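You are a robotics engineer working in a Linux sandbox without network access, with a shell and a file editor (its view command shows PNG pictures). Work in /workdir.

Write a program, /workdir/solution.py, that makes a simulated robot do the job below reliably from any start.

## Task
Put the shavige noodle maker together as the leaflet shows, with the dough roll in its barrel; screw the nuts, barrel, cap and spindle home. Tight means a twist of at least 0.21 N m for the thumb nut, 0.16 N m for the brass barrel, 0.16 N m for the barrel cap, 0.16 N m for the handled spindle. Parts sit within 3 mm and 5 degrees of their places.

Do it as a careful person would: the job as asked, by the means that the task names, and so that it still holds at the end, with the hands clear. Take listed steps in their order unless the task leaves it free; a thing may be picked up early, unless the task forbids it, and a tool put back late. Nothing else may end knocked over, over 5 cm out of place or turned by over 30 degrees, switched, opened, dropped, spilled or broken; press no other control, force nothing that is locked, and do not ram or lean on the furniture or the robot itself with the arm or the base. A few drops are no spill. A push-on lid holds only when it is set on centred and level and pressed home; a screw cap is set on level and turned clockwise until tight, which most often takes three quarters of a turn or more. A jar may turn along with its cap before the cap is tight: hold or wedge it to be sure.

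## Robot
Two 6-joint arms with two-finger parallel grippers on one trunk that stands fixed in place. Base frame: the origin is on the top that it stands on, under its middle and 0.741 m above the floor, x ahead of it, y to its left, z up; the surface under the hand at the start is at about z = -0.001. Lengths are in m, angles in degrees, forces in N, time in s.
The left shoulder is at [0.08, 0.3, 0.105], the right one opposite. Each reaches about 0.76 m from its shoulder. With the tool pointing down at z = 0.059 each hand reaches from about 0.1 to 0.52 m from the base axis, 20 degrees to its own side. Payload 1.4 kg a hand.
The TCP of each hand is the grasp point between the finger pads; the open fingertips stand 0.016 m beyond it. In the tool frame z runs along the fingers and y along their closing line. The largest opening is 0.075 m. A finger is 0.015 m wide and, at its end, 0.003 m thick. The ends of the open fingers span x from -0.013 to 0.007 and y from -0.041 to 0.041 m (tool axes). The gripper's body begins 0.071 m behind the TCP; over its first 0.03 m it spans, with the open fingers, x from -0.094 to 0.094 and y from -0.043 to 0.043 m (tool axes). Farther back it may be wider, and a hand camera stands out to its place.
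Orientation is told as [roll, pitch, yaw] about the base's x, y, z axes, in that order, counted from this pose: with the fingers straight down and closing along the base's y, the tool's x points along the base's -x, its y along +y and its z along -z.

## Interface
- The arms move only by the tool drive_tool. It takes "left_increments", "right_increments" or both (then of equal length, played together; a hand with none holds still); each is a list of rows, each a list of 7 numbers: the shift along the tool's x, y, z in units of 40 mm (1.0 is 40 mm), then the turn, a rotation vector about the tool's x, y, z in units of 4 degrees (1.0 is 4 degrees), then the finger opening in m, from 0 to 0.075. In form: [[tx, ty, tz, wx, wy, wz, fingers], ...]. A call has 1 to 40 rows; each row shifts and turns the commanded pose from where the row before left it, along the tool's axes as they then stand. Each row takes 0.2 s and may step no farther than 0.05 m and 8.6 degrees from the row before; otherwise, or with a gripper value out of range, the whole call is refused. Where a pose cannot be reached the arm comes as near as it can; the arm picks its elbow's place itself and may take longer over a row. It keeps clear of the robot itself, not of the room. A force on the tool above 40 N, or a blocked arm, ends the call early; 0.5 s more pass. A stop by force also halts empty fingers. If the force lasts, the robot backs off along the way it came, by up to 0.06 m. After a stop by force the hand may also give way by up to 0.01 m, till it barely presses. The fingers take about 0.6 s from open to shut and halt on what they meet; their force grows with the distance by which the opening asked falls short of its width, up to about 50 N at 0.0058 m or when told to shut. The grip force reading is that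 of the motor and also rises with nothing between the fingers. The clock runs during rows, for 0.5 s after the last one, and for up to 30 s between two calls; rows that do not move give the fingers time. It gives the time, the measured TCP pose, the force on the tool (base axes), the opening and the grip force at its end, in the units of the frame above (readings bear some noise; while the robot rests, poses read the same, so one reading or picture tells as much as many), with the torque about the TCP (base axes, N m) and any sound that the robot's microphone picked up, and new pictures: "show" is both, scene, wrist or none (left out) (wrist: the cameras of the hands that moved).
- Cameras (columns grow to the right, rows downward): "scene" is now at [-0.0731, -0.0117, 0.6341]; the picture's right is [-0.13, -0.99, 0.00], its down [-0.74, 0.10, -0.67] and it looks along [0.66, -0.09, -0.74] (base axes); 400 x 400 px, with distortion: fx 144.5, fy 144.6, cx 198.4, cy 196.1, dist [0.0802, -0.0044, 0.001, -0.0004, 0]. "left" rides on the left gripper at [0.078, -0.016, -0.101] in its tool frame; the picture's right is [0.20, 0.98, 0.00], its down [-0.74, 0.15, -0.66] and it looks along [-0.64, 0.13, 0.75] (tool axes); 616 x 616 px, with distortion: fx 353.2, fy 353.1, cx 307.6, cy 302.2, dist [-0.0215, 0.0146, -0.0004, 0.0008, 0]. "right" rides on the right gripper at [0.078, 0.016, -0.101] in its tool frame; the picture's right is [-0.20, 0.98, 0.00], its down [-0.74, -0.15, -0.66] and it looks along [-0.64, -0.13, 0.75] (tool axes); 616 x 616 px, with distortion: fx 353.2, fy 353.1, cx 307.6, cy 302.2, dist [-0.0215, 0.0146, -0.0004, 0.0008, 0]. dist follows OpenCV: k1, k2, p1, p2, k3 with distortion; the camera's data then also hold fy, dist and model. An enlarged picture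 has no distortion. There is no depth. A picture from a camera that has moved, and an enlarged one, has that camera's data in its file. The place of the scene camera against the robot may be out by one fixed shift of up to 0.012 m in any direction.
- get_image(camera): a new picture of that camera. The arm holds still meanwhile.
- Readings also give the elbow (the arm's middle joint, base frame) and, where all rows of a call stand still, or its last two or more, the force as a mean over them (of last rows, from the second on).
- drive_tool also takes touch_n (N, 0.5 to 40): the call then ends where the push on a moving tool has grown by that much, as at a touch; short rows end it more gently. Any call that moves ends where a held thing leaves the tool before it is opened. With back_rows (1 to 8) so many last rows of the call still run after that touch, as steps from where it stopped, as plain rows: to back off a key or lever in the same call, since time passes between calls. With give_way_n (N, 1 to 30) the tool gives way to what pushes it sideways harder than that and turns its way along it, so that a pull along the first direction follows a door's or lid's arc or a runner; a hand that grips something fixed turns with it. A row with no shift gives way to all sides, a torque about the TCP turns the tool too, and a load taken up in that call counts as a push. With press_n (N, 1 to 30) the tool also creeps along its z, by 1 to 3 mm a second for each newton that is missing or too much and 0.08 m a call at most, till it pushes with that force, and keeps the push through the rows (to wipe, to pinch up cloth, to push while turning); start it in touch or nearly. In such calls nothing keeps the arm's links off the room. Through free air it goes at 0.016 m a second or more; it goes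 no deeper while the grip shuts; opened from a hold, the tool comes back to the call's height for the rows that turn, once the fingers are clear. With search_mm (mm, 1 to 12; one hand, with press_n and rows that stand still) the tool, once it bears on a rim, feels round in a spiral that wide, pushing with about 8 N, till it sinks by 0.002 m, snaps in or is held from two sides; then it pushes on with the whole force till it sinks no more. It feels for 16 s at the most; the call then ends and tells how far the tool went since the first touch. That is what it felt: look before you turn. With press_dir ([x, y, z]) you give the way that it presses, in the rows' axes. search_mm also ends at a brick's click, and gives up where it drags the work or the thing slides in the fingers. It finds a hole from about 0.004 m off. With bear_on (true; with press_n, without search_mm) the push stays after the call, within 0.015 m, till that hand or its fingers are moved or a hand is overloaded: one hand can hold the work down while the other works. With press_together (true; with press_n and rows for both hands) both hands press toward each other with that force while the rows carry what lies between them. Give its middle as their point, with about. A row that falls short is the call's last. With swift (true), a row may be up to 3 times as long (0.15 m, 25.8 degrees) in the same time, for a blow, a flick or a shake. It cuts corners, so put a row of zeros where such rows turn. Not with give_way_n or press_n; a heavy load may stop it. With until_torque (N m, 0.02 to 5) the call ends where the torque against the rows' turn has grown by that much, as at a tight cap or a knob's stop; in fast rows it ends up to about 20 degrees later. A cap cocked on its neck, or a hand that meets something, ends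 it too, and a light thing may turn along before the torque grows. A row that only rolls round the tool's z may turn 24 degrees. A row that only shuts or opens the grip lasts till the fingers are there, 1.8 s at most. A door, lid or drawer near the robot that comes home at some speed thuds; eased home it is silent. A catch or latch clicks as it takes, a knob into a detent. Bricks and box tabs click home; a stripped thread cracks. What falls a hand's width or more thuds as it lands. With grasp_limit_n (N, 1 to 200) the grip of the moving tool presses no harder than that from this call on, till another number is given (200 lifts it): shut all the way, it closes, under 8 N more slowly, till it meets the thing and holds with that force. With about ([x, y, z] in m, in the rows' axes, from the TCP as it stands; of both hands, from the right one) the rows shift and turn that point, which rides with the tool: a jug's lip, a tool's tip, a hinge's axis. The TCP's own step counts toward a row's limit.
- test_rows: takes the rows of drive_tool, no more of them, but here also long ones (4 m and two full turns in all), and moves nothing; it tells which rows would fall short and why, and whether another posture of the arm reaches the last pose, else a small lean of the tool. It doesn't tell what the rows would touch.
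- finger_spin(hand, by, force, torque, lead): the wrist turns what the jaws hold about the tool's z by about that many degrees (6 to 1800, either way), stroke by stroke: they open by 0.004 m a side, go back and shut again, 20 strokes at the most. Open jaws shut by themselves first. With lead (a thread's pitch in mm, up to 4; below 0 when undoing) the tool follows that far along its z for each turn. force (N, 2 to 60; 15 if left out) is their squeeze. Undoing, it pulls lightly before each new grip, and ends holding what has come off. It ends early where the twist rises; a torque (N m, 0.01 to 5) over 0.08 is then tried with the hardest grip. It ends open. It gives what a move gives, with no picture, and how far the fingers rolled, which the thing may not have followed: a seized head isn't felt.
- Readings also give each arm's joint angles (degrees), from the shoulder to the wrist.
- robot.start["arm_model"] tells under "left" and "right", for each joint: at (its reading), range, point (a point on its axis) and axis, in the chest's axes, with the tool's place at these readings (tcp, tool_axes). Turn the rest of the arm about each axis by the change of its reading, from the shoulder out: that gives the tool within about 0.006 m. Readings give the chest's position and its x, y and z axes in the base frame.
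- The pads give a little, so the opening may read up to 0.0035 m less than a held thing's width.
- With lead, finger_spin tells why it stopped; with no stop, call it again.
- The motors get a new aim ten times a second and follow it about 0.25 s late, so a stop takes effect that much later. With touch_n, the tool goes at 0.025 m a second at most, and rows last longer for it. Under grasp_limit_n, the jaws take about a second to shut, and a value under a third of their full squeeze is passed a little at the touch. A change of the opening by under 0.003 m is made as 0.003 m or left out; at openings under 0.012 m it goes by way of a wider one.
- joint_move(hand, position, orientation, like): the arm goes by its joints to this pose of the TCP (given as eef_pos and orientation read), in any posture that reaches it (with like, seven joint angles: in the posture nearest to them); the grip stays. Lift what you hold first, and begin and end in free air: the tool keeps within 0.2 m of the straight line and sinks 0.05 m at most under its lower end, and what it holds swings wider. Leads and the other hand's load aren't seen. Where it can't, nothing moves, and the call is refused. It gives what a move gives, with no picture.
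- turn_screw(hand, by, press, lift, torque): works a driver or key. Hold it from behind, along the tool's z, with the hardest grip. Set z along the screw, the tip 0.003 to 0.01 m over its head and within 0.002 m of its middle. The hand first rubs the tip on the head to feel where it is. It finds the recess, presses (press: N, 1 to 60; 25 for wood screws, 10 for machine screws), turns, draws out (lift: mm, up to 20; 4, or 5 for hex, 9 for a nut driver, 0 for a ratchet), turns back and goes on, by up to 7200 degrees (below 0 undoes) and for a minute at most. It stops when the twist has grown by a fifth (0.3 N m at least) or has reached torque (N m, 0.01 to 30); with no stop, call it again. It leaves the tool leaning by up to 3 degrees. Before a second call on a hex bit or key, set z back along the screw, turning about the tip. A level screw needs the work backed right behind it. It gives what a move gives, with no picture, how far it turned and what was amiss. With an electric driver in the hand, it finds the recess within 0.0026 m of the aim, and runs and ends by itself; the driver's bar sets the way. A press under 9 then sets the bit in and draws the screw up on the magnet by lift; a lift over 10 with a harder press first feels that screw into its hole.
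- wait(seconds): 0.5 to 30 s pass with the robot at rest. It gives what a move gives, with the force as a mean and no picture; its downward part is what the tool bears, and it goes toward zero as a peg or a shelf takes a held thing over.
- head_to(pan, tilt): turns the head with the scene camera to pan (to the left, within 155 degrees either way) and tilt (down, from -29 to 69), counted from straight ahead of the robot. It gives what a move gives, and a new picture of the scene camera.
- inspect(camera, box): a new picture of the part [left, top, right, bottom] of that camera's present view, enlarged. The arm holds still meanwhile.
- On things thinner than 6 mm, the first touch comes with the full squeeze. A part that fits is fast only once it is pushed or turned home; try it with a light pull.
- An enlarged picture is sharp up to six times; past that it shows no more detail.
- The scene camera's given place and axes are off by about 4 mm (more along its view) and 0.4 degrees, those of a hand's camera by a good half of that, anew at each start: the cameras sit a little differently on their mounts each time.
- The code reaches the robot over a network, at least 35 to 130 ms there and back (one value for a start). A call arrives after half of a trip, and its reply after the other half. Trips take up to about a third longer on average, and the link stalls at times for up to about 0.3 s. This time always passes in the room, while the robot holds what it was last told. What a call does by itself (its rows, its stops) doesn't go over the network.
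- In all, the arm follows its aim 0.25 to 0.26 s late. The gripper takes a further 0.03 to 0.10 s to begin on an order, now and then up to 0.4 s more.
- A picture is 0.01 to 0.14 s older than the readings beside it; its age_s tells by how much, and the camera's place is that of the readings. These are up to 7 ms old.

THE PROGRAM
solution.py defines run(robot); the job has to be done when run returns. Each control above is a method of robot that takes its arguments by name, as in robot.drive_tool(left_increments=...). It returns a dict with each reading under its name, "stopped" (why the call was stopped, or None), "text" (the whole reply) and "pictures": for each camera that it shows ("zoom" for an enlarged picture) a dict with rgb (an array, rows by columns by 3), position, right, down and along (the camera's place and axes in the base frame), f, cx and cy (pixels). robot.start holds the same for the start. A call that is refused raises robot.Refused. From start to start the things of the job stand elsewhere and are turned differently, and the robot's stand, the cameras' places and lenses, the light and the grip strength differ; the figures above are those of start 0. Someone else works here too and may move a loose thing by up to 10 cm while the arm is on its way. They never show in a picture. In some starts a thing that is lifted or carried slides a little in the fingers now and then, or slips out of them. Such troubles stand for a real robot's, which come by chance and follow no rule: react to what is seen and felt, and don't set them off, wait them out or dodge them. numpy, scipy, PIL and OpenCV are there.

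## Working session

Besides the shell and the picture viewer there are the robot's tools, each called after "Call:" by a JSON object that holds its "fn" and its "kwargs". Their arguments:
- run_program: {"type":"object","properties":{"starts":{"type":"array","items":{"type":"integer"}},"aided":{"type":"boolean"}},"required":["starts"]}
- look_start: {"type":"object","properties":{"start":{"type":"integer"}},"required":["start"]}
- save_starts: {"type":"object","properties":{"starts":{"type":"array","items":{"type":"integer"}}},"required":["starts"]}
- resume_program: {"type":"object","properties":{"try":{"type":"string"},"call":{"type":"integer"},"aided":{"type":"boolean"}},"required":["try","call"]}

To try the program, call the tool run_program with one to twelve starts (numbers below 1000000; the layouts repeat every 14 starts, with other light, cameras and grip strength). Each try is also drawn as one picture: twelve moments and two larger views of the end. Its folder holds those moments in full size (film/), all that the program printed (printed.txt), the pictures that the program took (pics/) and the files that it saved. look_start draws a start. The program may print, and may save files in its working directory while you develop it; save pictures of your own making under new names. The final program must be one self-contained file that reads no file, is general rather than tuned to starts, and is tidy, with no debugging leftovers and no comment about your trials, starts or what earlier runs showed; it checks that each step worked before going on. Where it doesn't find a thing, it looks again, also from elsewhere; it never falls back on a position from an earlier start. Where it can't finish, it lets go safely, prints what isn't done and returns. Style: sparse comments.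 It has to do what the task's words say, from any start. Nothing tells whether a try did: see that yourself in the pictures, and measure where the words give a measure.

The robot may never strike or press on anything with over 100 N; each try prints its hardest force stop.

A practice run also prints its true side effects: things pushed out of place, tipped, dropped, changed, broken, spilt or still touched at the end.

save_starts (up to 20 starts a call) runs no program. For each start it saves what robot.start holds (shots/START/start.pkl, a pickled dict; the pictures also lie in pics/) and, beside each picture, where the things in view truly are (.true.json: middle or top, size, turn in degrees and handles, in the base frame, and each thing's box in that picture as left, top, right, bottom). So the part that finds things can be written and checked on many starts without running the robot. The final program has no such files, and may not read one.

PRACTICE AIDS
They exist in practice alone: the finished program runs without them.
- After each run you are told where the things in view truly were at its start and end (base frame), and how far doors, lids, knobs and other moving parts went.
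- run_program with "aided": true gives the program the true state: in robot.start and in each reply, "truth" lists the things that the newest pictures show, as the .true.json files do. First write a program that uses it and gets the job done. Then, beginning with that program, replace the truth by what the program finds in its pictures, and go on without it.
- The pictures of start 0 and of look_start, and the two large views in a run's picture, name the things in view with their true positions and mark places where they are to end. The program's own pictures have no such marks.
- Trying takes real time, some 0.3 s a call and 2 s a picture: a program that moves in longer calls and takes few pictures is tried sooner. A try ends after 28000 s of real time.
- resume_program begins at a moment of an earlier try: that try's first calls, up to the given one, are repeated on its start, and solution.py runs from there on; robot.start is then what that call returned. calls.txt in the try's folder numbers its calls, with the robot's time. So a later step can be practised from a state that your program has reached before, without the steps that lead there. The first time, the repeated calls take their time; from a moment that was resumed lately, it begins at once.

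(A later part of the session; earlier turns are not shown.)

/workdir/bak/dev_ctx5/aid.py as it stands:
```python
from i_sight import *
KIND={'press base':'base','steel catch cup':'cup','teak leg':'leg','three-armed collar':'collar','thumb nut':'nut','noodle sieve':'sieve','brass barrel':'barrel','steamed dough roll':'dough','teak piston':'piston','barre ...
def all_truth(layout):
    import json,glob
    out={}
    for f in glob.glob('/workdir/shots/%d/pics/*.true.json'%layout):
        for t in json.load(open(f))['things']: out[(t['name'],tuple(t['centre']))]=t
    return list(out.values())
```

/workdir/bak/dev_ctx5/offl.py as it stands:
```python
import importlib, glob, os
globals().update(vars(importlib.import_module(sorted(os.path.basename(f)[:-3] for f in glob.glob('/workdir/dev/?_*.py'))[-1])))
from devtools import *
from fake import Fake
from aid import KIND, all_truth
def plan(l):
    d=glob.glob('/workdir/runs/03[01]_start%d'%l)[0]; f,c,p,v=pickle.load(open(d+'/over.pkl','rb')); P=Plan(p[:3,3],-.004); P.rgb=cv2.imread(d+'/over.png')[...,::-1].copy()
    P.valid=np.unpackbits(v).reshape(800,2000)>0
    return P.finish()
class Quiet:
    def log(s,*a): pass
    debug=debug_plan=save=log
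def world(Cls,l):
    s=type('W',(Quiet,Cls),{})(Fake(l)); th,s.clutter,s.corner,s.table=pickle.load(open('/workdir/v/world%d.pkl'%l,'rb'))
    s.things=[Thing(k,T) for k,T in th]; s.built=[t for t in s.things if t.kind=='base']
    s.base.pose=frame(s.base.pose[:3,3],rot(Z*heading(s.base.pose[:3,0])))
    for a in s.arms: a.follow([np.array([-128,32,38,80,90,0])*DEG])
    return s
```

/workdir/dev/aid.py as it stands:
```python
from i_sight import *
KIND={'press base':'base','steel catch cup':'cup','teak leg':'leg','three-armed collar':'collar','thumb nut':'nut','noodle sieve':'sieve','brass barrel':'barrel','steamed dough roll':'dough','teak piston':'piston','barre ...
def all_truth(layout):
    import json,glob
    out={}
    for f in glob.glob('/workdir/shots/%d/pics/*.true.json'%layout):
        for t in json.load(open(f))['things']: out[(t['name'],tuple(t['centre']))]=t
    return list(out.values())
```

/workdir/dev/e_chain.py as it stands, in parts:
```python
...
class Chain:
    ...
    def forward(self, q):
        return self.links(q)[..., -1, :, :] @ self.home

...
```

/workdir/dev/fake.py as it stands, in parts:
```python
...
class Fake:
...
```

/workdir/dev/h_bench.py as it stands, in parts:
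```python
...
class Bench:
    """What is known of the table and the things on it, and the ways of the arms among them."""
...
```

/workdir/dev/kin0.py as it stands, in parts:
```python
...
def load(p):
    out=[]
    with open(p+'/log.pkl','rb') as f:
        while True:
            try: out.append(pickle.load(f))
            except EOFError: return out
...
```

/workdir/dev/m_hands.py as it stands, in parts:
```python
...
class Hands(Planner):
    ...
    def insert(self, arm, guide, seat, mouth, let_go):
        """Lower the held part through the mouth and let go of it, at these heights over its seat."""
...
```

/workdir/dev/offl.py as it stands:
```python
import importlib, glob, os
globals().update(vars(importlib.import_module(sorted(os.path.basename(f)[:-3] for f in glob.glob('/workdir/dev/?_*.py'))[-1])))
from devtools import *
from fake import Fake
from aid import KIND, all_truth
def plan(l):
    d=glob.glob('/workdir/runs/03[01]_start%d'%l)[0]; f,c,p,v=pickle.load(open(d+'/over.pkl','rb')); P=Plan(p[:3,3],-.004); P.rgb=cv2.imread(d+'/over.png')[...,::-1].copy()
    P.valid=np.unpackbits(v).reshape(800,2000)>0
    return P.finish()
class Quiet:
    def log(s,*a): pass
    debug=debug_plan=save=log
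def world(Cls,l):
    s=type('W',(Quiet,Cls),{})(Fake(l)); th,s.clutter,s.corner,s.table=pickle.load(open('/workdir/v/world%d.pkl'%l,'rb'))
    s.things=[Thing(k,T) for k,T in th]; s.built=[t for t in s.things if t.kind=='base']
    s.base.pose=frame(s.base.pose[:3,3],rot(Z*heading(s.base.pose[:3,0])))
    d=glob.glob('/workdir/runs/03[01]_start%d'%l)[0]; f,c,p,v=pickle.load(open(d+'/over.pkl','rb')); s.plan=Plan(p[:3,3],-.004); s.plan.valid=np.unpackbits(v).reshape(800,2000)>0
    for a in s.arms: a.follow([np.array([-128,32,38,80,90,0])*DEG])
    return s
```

```bash
cd /workdir && cat > /tmp/a.py <<'E'
import numpy as np, cv2
W,H=250,170
im=np.full((H*6,W*6,3),255,np.uint8); r=0
for s,ps in ((10,(0,4,1,3)),(2,(0,1))):
    d=np.load('/workdir/runs/033_start%d/steps.npy'%s)
    for p in ps:
        for j in range(6):
            a=d[p,:,j]-d[p,0,j]; m=d[p,:,6+j]-d[p,0,j]
            for y,c in ((a,(200,120,0)),(m,(0,0,220))):
                P=np.int32(np.c_[j*W+5+np.arange(len(y))*7,r*H+105-y*42]); cv2.polylines(im,[P],False,c,1,cv2.LINE_AA)
                for u in P: cv2.circle(im,tuple(u),1,c,-1)
        r+=1
cv2.imwrite('v/a.png',im)
E
python /tmp/a.py
```

```text
(no output)
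```

View /workdir/v/a.png

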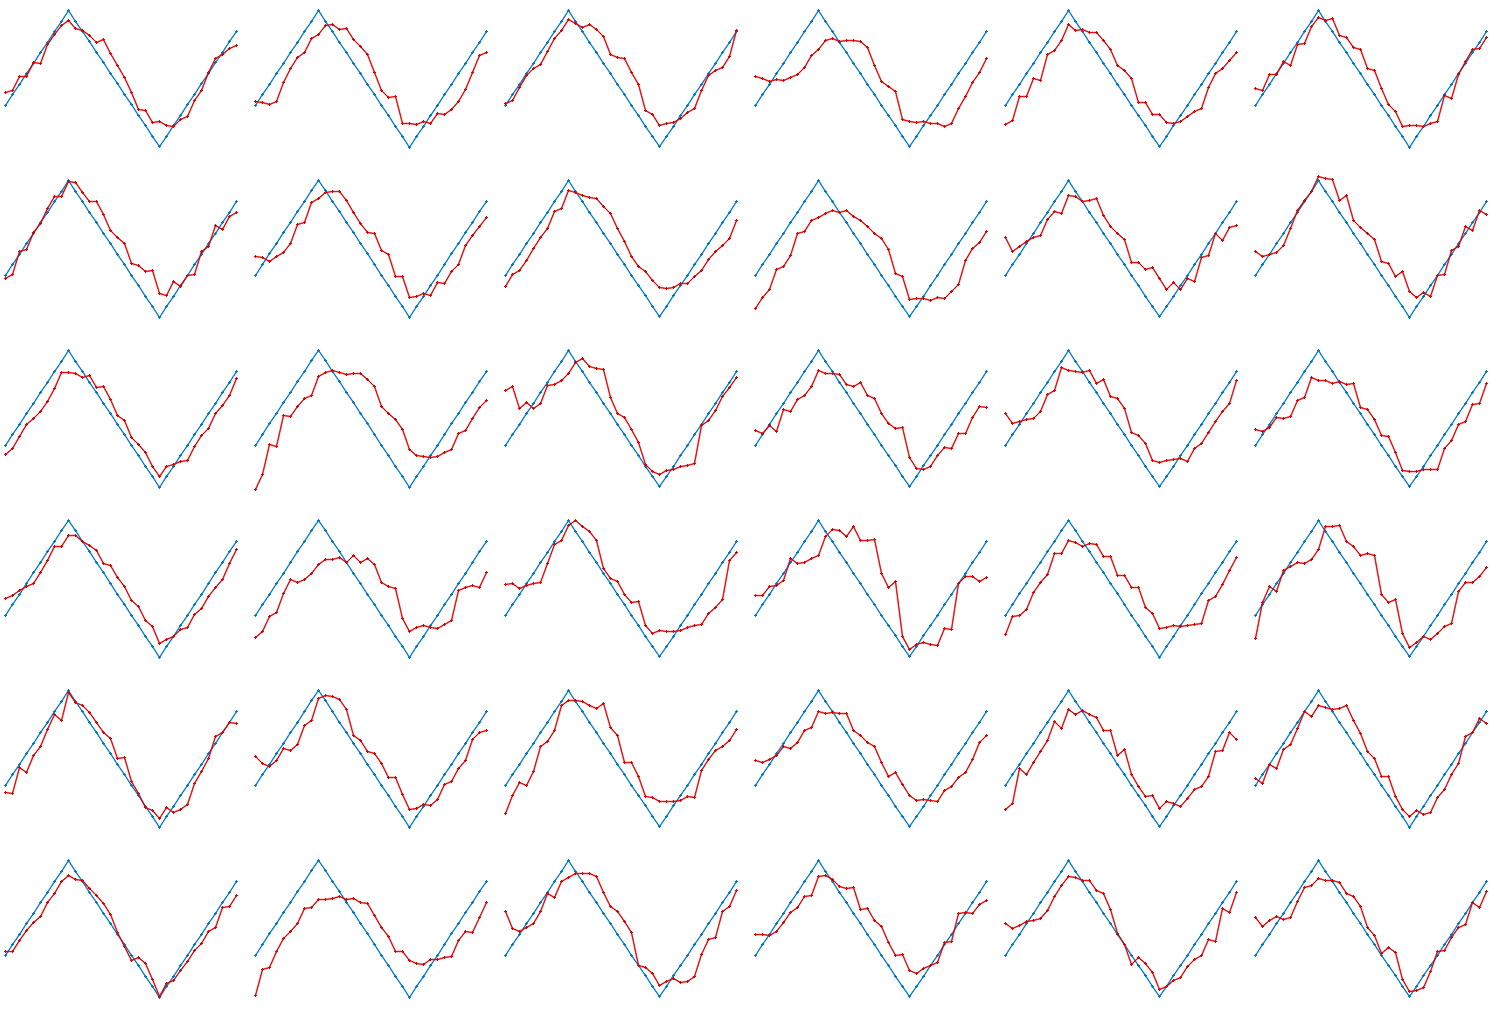

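```bash
cd /workdir && ls runs/*/log.pkl; cat dev/kin0.py | head -20; cat > /tmp/a.py <<'E'
import sys; sys.path.insert(0,'/workdir/dev')
from offl import *
for s in (10,2):
    a=Bench(Fake(s)).arms[1]; d=np.load('/workdir/runs/033_start%d/steps.npy'%s)
    e=d[...,:6]-d[...,6:]; up=np.r_[6:10,29:34]; dn=np.r_[16:23]
    print('friction',(e[:,up].mean(1)-e[:,dn].mean(1))/2,'bias',(e[:,up].mean(1)+e[:,dn].mean(1))/2,sep='\n')
    for p in range(5):
        res=np.array([gap(a.chain.forward((d[p,k,:6]-e[p,ix].mean(0))*DEG),a.chain.forward(d[p,k,6:]*DEG))/TWIST for ix in (up,dn) for k in ix])
        print(p,'cart',res.std(0),'joint',np.r_[e[p,up]-e[p,up].mean(0),e[p,dn]-e[p,dn].mean(0)].std(0),'first',e[p,0])
E
python /tmp/a.py
```

```text
runs/004_start0/log.pkl
runs/005_start0/log.pkl
runs/005_start1/log.pkl
runs/005_start2/log.pkl
runs/005_start3/log.pkl
runs/005_start4/log.pkl
runs/005_start5/log.pkl
runs/006_start0/log.pkl
runs/007_start0/log.pkl
runs/007_start1/log.pkl
runs/007_start2/log.pkl
runs/008_start0/log.pkl
import numpy as np, pickle, time, os
from scipy.spatial.transform import Rotation as Rot
DOWN=np.diag([-1.,1,-1])
def rv(v): return Rot.from_rotvec(v).as_matrix()
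def vr(R): return Rot.from_matrix(R).as_rotvec()
def rpy(a): return Rot.from_euler('xyz',a,degrees=True).as_matrix()@DOWN
def to_rpy(R): return Rot.from_matrix(R@DOWN).as_euler('xyz',degrees=True)
class Log:
    def __init__(s,robot):
        s.r=robot; s.start=robot.start; s.Refused=robot.Refused
        s.f=open('log.pkl','wb'); pickle.dump(('start',{},robot.start),s.f)
    def __getattr__(s,n):
        def f(**k):
            t=time.time()
            try: r=getattr(s.r,n)(**k)
            except s.Refused as e:
                pickle.dump((n,k,str(e)),s.f); s.f.flush(); raise
            r['real']=time.time()-t
            pickle.dump((n,k,r),s.f); s.f.flush()
            return r
friction
[[0.23 0.5  0.41 0.72 0.47 0.24]
 [0.3  0.83 0.24 0.71 0.44 0.38]
 [0.28 0.61 0.36 0.71 0.54 0.41]
 [0.34 0.78 0.39 0.7  0.57 0.56]
 [0.28 0.49 0.49 0.7  0.48 0.29]]
bias
[[-0.14 -0.01 -0.22  0.07 -0.08 -0.14]
 [ 0.05 -0.2  -0.01 -0.12 -0.06  0.06]
 [-0.06 -0.14 -0.12  0.01 -0.02 -0.07]
 [-0.06 -0.07  0.01 -0.23 -0.11 -0.09]
 [-0.24 -0.12 -0.08  0.02 -0.15 -0.26]]
0 cart [0.57 0.42 0.72 0.08 0.22 0.09] joint [0.13 0.13 0.14 0.11 0.11 0.11] first [-0.29 -0.08 -0.04 -0.67  0.46 -0.38]
1 cart [0.52 0.57 1.07 0.09 0.24 0.1 ] joint [0.09 0.09 0.15 0.14 0.12 0.13] first [ 0.21  1.06 -1.29 -0.33 -0.75 -0.36]
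2 cart [0.42 0.4  0.83 0.28 0.11 0.11] joint [0.15 0.17 0.12 0.13 0.18 0.16] first [ 0.02 -0.81  0.39  0.76  0.24  0.06]
3 cart [0.79 0.42 1.1  0.14 0.28 0.12] joint [0.08 0.24 0.25 0.4  0.11 0.26] first [-0.38  0.53 -0.72 -0.45  0.45  0.57]
4 cart [0.42 0.34 0.51 0.13 0.18 0.08] joint [0.15 0.1  0.11 0.14 0.18 0.14] first [ 0.08 -0.45  0.26  0.8  -0.9  -0.55]
friction
[[0.13 0.41 0.38 0.6  0.39 0.2 ]
 [0.17 0.69 0.33 0.44 0.25 0.24]
 [0.26 0.52 0.53 0.4  0.43 0.41]
 [0.2  0.65 0.43 0.32 0.56 0.26]
 [0.28 0.44 0.42 0.57 0.5  0.35]]
bias
[[-0.01 -0.07 -0.08 -0.04  0.04 -0.08]
 [ 0.1  -0.04 -0.02 -0.17  0.14 -0.  ]
 [ 0.12 -0.17  0.05 -0.08  0.12  0.09]
 [-0.03 -0.17  0.12 -0.37 -0.   -0.22]
 [-0.1  -0.01  0.03 -0.13 -0.05 -0.19]]
0 cart [0.44 0.4  0.7  0.12 0.16 0.12] joint [0.15 0.12 0.15 0.1  0.16 0.15] first [ 0.17 -0.69  0.68 -0.59  0.58 -0.15]
1 cart [0.69 0.54 1.28 0.11 0.31 0.1 ] joint [0.11 0.14 0.17 0.18 0.16 0.15] first [-0.08  0.98 -1.05 -0.49 -0.76 -0.9 ]
2 cart [0.59 0.63 0.58 0.13 0.17 0.13] joint [0.13 0.12 0.12 0.11 0.13 0.15] first [ 0.11 -0.37  0.27  0.63  0.25  0.12]
3 cart [0.51 0.45 1.69 0.14 0.27 0.12] joint [0.09 0.21 0.28 0.26 0.18 0.25] first [-0.45 -0.24  0.93 -1.89  0.27 -0.51]
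4 cart [0.4  0.22 0.55 0.13 0.15 0.09] joint [0.12 0.14 0.16 0.13 0.17 0.12] first [ 0.1  -0.28  0.34  0.57 -0.4  -0.66]
```

```bash
cd /workdir && ls && wc -l dev/*.py tools/*
```

```text
bak
dev
pics
runs
shots
solution.py
start0
tools
v
    83 dev/a_geom.py
     8 dev/aid.py
   141 dev/b_solids.py
    41 dev/c_shapes.py
   157 dev/d_vision.py
    24 dev/dbg.py
    60 dev/devtools.py
    72 dev/e_chain.py
    99 dev/exp1.py
    70 dev/f_body.py
    20 dev/fake.py
   141 dev/g_arm.py
   163 dev/h_bench.py
   110 dev/i_sight.py
   126 dev/j_find.py
   118 dev/k_survey.py
    35 dev/kin0.py
   132 dev/l_plan.py
   172 dev/m_hands.py
   187 dev/n_screw.py
    75 dev/o_job.py
    19 dev/offl.py
   108 dev/old_hands.py
    38 dev/refine.py
    18 dev/simple.py
    22 tools/dry.py
     4 tools/ed.py
    41 tools/errfit.py
    21 tools/errfit2.py
     3 tools/last.sh
    19 tools/lm.py
    12 tools/mont.py
     5 tools/par.sh
    15 tools/show.py
    15 tools/sol_dev.py
    10 tools/worlds.py
  2384 total
```

```bash
cd /workdir/dev && cat a_geom.py e_chain.py g_arm.py
```

```text
import copy

import cv2
import numpy as np
from scipy import ndimage
from scipy.optimize import least_squares, linear_sum_assignment
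from scipy.spatial import ConvexHull
from scipy.spatial.transform import Rotation

MM = 0.001
DEG = np.pi / 180
TWIST = np.array([MM, MM, MM, DEG, DEG, DEG])
X, Y, Z = np.eye(3)
DOWN = np.diag([-1.0, 1.0, -1.0])
norm = np.linalg.norm


class Trouble(Exception):
    """A step did not work out."""


def unit(v):
    return v / np.maximum(norm(v, axis=-1, keepdims=True), 1e-12)


def rot(vector):
    return Rotation.from_rotvec(np.reshape(vector, (-1, 3))).as_matrix().reshape(np.shape(vector) + (3,))


def rotvec(matrix):
    return Rotation.from_matrix(matrix).as_rotvec()


def frame(p=(0, 0, 0), R=np.eye(3)):
    p, R = np.asarray(p, float), np.asarray(R, float)
    T = np.zeros(np.broadcast_shapes(p.shape[:-1], R.shape[:-2]) + (4, 4))
    T[..., :3, :3], T[..., :3, 3], T[..., 3, 3] = R, p, 1
    return T


def inv(T):
    return np.linalg.inv(T)


def apply(T, points):
    return np.asarray(points) @ T[:3, :3].T + T[:3, 3]


def shifted(T, by):
    return frame(by) @ T


def nudged(T, twist):
    """T shifted and turned about its own origin, both along the outer axes."""
    return frame(T[:3, 3] + twist[:3], rot(twist[3:]) @ T[:3, :3])


def gap(T, U):
    """The twist that takes T to U."""
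    return np.r_[U[:3, 3] - T[:3, 3], rotvec(U[:3, :3] @ T[:3, :3].T)]


def turned(T, point, vector):
    return frame(point, rot(vector)) @ frame(-np.asarray(point)) @ T


def swing(a, b):
    """The shortest rotation vector from direction a to direction b."""
    axis = np.cross(a, b)
    return unit(axis) * np.arctan2(norm(axis), np.dot(a, b))


def heading(v):
    return np.arctan2(v[1], v[0])


def wrap(angle, period=2 * np.pi):
    return (angle + period / 2) % period - period / 2


def grip_axes(yaw, lean):
    """Tool axes with a level closing line and the fingers leaning towards the heading yaw."""
    return rot(np.multiply.outer(yaw, Z)) @ rot(np.multiply.outer(-lean, Y)) @ DOWN
from d_vision import *


class Chain:
    """Kinematics of one arm: a yaw joint, three parallel pitch joints, a side tilt and a roll."""

    NEUTRAL = np.array([0, 0, 90, 0, 90, 0]) * DEG
    USED = [0, 1, 3, 4, 5, 6]
    FLEX = np.array([0, 1.7, 1.0, 4.6, 13, 0]) * DEG

    def __init__(self, model, chest):
        self.stand = np.eye(4)
        self.points = np.array(model["point"])[self.USED] + chest
        self.axes = unit(np.array(model["axis"])[self.USED])
        self.limits = np.array(model["range"])[self.USED] * DEG
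        self.zero = np.array(model["at"])[self.USED] * DEG
        self.home = frame(np.add(model["tcp"], chest), rot(rotvec(np.array(model["tool_axes"]).T)))
        links = self.links(self.NEUTRAL)
        self.points = np.array([apply(L, p) for L, p in zip(links, self.points)])
        self.axes = np.round([L[:3, :3] @ a for L, a in zip(links, self.axes)])
        self.home = links[-1] @ self.home
        self.zero = self.NEUTRAL
        self.wrist = np.array([self.points[4, 0], self.points[0, 1], self.points[5, 2]])

    def links(self, q):
        T, links = self.stand, []
        for j, (point, axis) in enumerate(zip(self.points, self.axes)):
            R = rot(np.multiply.outer(q[..., j] - self.zero[j], axis))
            T = T @ frame(point - R @ point, R)
            links.append(T)
        return np.stack(links, -3)

    def forward(self, q):
        return self.links(q)[..., -1, :, :] @ self.home

    def inverse(self, T):
        """Joint angles for tool poses, elbow up; nan where out of reach."""
        G = inv(self.stand) @ T @ inv(self.home)
        R = G[..., :3, :3]
        w = R @ self.wrist + G[..., :3, 3] - self.points[0]
        yaw = np.arctan2(w[..., 1], w[..., 0])
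        R = rot(np.multiply.outer(-yaw, Z)) @ R
        pitch = np.arctan2(-R[..., 2, 0], R[..., 0, 0])
        side = np.arcsin(np.clip(R[..., 1, 0], -1, 1))
        roll = np.arctan2(-R[..., 1, 2], R[..., 1, 1])
        foot, upper, fore, hand = np.diff(np.vstack([self.points[:4], self.wrist]) @ [1, 0, -1j])
        span = np.hypot(w[..., 0], w[..., 1]) - 1j * w[..., 2] - foot - hand * np.exp(1j * pitch)
        cos = (abs(span) ** 2 - abs(upper) ** 2 - abs(fore) ** 2) / (2 * abs(upper * fore))
        elbow = np.arccos(np.clip(cos, -1, 1)) - np.angle(fore / upper)
        shoulder = np.angle(span / (upper + fore * np.exp(1j * elbow)))
        q = np.stack([yaw, shoulder, elbow, wrap(pitch - shoulder - elbow), side, roll], -1)
        return np.where((abs(cos) < 1)[..., None], q * self.axes.sum(1) + self.zero, np.nan)

    def raised(self, q, height):
        """The posture with the tool that much higher, by shoulder and elbow alone."""
        goal, steps = self.forward(q)[:3, 3] + height * Z, np.eye(6)[1:3]
        for _ in range(4):
            here, *there = self.forward(np.vstack([q, q + 1e-6 * steps]))[:, :3, 3]
            effect = (there - here) / 1e-6
            q = q + np.linalg.solve(effect @ effect.T + 1e-3 * np.eye(2), effect @ (goal - here)) @ steps
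        return q

    def droop(self, q):
        """How far the hand's weight bends each joint beyond its reading."""
        links = self.links(q)[..., :3, :]
        points = np.einsum("...jab,jb->...ja", links[..., :3], self.points) + links[..., 3]
        axes = np.einsum("...jab,jb->...ja", links[..., :3], self.axes)
        return self.FLEX * (np.cross(Z, points[..., 5:, :] - points) * axes).sum(-1)

    def margin(self, q):
        """How far the nearest joint is from the end of its range."""
        return np.nan_to_num(np.minimum(q - self.limits[:, 0], self.limits[:, 1] - q), nan=-1.0).min(-1)
from f_body import *


def camera_pose(picture):
    return frame(picture["position"], rot(rotvec(np.array([picture[k] for k in ("right", "down", "along")]).T)))


def line(start, end, count=6):
    return np.array([nudged(start, s * gap(start, end)) for s in np.linspace(0, 1, count + 1)[1:]])


class Arm:
    """One arm. Angles and poses are true ones: the readings plus the offsets that the cameras found."""

    FRICTION = np.array([0.18, 0.5, 0.4, 0.5, 0.42, 0.36]) * DEG
    PLAY = np.array([0.14, 0.035, 0.025, 0.035, 0.03, 0.05]) * DEG
    JITTER = 0.18 * DEG

    def __init__(self, robot, side):
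        start = robot.start
        self.robot, self.side, self.lens = robot, side, start["pictures"][side]
        self.chain = Chain(start["arm_model"][side], start["chest position"])
        self.offsets, self.links, self.load = np.zeros(6), None, None
        self.read(start)
        self.mount = self.given_mount = inv(self.chain.forward(self.motors)) @ camera_pose(self.lens)
        self.hull = Hull(self.chain, self.mount[:3, 3])
        self.opening = min(self.width, OPEN)
        self.forget_aim()

    @property
    def q(self):
        return self.links + self.offsets + self.sag

    @property
    def tool(self):
        return self.chain.forward(self.q)

    def note(self, reading):
        self.motors = self.chain.inverse(self.chain.stand @ reading)
        self.links = np.clip(self.motors if self.links is None else self.links,
                             self.motors - self.PLAY, self.motors + self.PLAY)
        self.sag = self.chain.droop(self.links)

    def read(self, reply):
        axes = Rotation.from_euler("xyz", reply[self.side + "_orientation"], degrees=True).as_matrix() @ DOWN
        self.note(frame(reply[self.side + "_eef_pos"], axes))
        self.width, self.squeeze = reply[self.side + "_width"], reply[self.side + "_gripper_force"]
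        self.force = np.array(reply[self.side + "_contact_force"])
        self.torque = np.array(reply[self.side + "_ft_torque"])

    def forget_aim(self):
        self.aim, self.bias, self.doubt = self.motors, np.zeros(6), np.full(6, DEG ** 2)

    def send(self, aims, **options):
        """Command these motor angles, one for each row; tells whether a rise in torque ended the move."""
        poses = self.chain.forward(np.vstack([self.aim, aims]))
        steps = inv(poses[:-1]) @ poses[1:]
        rows = np.c_[steps[:, :3, 3] / 0.04, rotvec(steps[:, :3, :3]) / (4 * DEG), np.full(len(aims), self.opening)]
        for first in range(0, len(rows), 40):
            reply = self.robot.drive_tool(**{self.side + "_increments": rows[first:first + 40].tolist()}, **options)
            self.read(reply)
            if reply["stopped"]:
                self.forget_aim()
                if "torque grew" in reply["stopped"]:
                    return True
                if "left the tool" in reply["stopped"]:
                    self.unload()
                raise Trouble(reply["stopped"])
        self.aim = aims[-1]
        return False

    def follow(self, path, pace=1.0, free=True, **options):
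        """Go through the joint angles of path, leading each joint by its friction."""
        path = np.vstack([self.q, path])
        if self.chain.margin(path[1:] - self.offsets).min() < 0:
            raise Trouble("a pose is out of reach")
        dense = np.vstack([path[:1]] + [np.linspace(a, b, 9)[1:] for a, b in zip(path, path[1:])])
        poses = self.chain.forward(dense)
        steps = inv(poses[:-1]) @ poses[1:]
        effort = np.maximum(norm(steps[:, :3, 3], axis=1) / 0.036, norm(rotvec(steps[:, :3, :3]), axis=1) / (7 * DEG))
        done = np.r_[0, np.cumsum(effort + 1e-9)] / pace
        count = int(done[-1] + 0.8 * min(done[-1], 1.25)) + 1
        shares = np.minimum(1, 0.5 + np.minimum(np.arange(count), np.arange(count)[::-1]))
        marks = np.r_[0, np.cumsum(shares)] / shares.sum() * done[-1]
        way = np.array([np.interp(marks, done, column) for column in dense.T]).T
        way -= self.offsets + self.chain.droop(way)
        lead, aims = np.zeros(6), []
        for before, after in zip(way, way[1:]):
            lead = np.clip(lead + (after - before) / (0.25 * DEG), -1, 1)
            aim = after + self.bias + lead * (self.FRICTION + self.PLAY)
            aims += self.rows_to(aims[-1] if aims else self.aim, aim, 3 if "swift" in options else 1)
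        stopped = self.send(aims, **options)
        if free and not stopped:
            self.learn(lead)
        return stopped

    def rows_to(self, start, end, stride=1):
        twist = gap(self.chain.forward(start), self.chain.forward(end)) / stride
        return list(np.linspace(start, end, int(max(norm(twist[:3]) / 0.048, norm(twist[3:]) / (8.4 * DEG))) + 2)[1:])

    def learn(self, lead):
        """Keep track of how far the joints rest off their command, beyond friction."""
        surprise = self.aim - self.motors - self.bias - lead * self.FRICTION
        if abs(self.aim - self.motors).max() > 5 * DEG:
            self.forget_aim()
            raise Trouble("the %s arm did not get where it was sent" % self.side)
        self.doubt = self.doubt + (0.04 * DEG) ** 2
        gain = (abs(lead) == 1) * self.doubt / (self.doubt + self.JITTER ** 2)
        self.bias, self.doubt = self.bias + gain * surprise, (1 - gain) * self.doubt

    def straight(self, pose, pace=1.0, free=True, **options):
        return self.follow(self.chain.inverse(line(self.tool, pose)), pace, free, **options)

    def nudge(self, pose, twist, tolerance):
        """Move a pose that rides with the tool by a small twist, with as few joints as that takes."""
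        ride = inv(self.tool) @ pose
        effect = np.array([gap(pose, T @ ride) for T in self.chain.forward(self.q + 1e-6 * np.eye(6))]).T
        effect, wanted = effect / 1e-6 / tolerance[:, None], twist / tolerance
        used = effect * (np.arange(1, 64)[:, None, None] >> np.arange(6) & 1)
        squares = np.swapaxes(used, 1, 2) @ used
        moves = np.linalg.solve(squares + np.eye(6) / (10 * DEG) ** 2, (wanted @ used)[..., None])
        cost = (((used @ moves)[..., 0] - wanted) ** 2).sum(1) + np.einsum("nii", squares) * (0.6 * self.JITTER) ** 2
        move = moves[cost.argmin(), :, 0]
        way = np.sign(move)
        strain = np.clip(way * (self.aim - self.motors - self.bias), 0.85 * self.FRICTION, 1.6 * self.FRICTION)
        slack = way * self.PLAY - abs(way) * (self.motors - self.links)
        return self.send(self.rows_to(self.aim, self.motors + self.bias + move + slack + way * strain))

    def open(self, width):
        self.opening = min(width, OPEN)
        self.send([self.aim])

    def shut(self, force):
        self.opening = 0.0
        self.send([self.aim], grasp_limit_n=force)

    def unload(self):
        part, self.load = self.load, None
        if part:
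            part.pose, part.solids = self.tool @ part.grip, SHAPES[part.kind]
            self.doubt = self.doubt + (0.3 * DEG) ** 2
```

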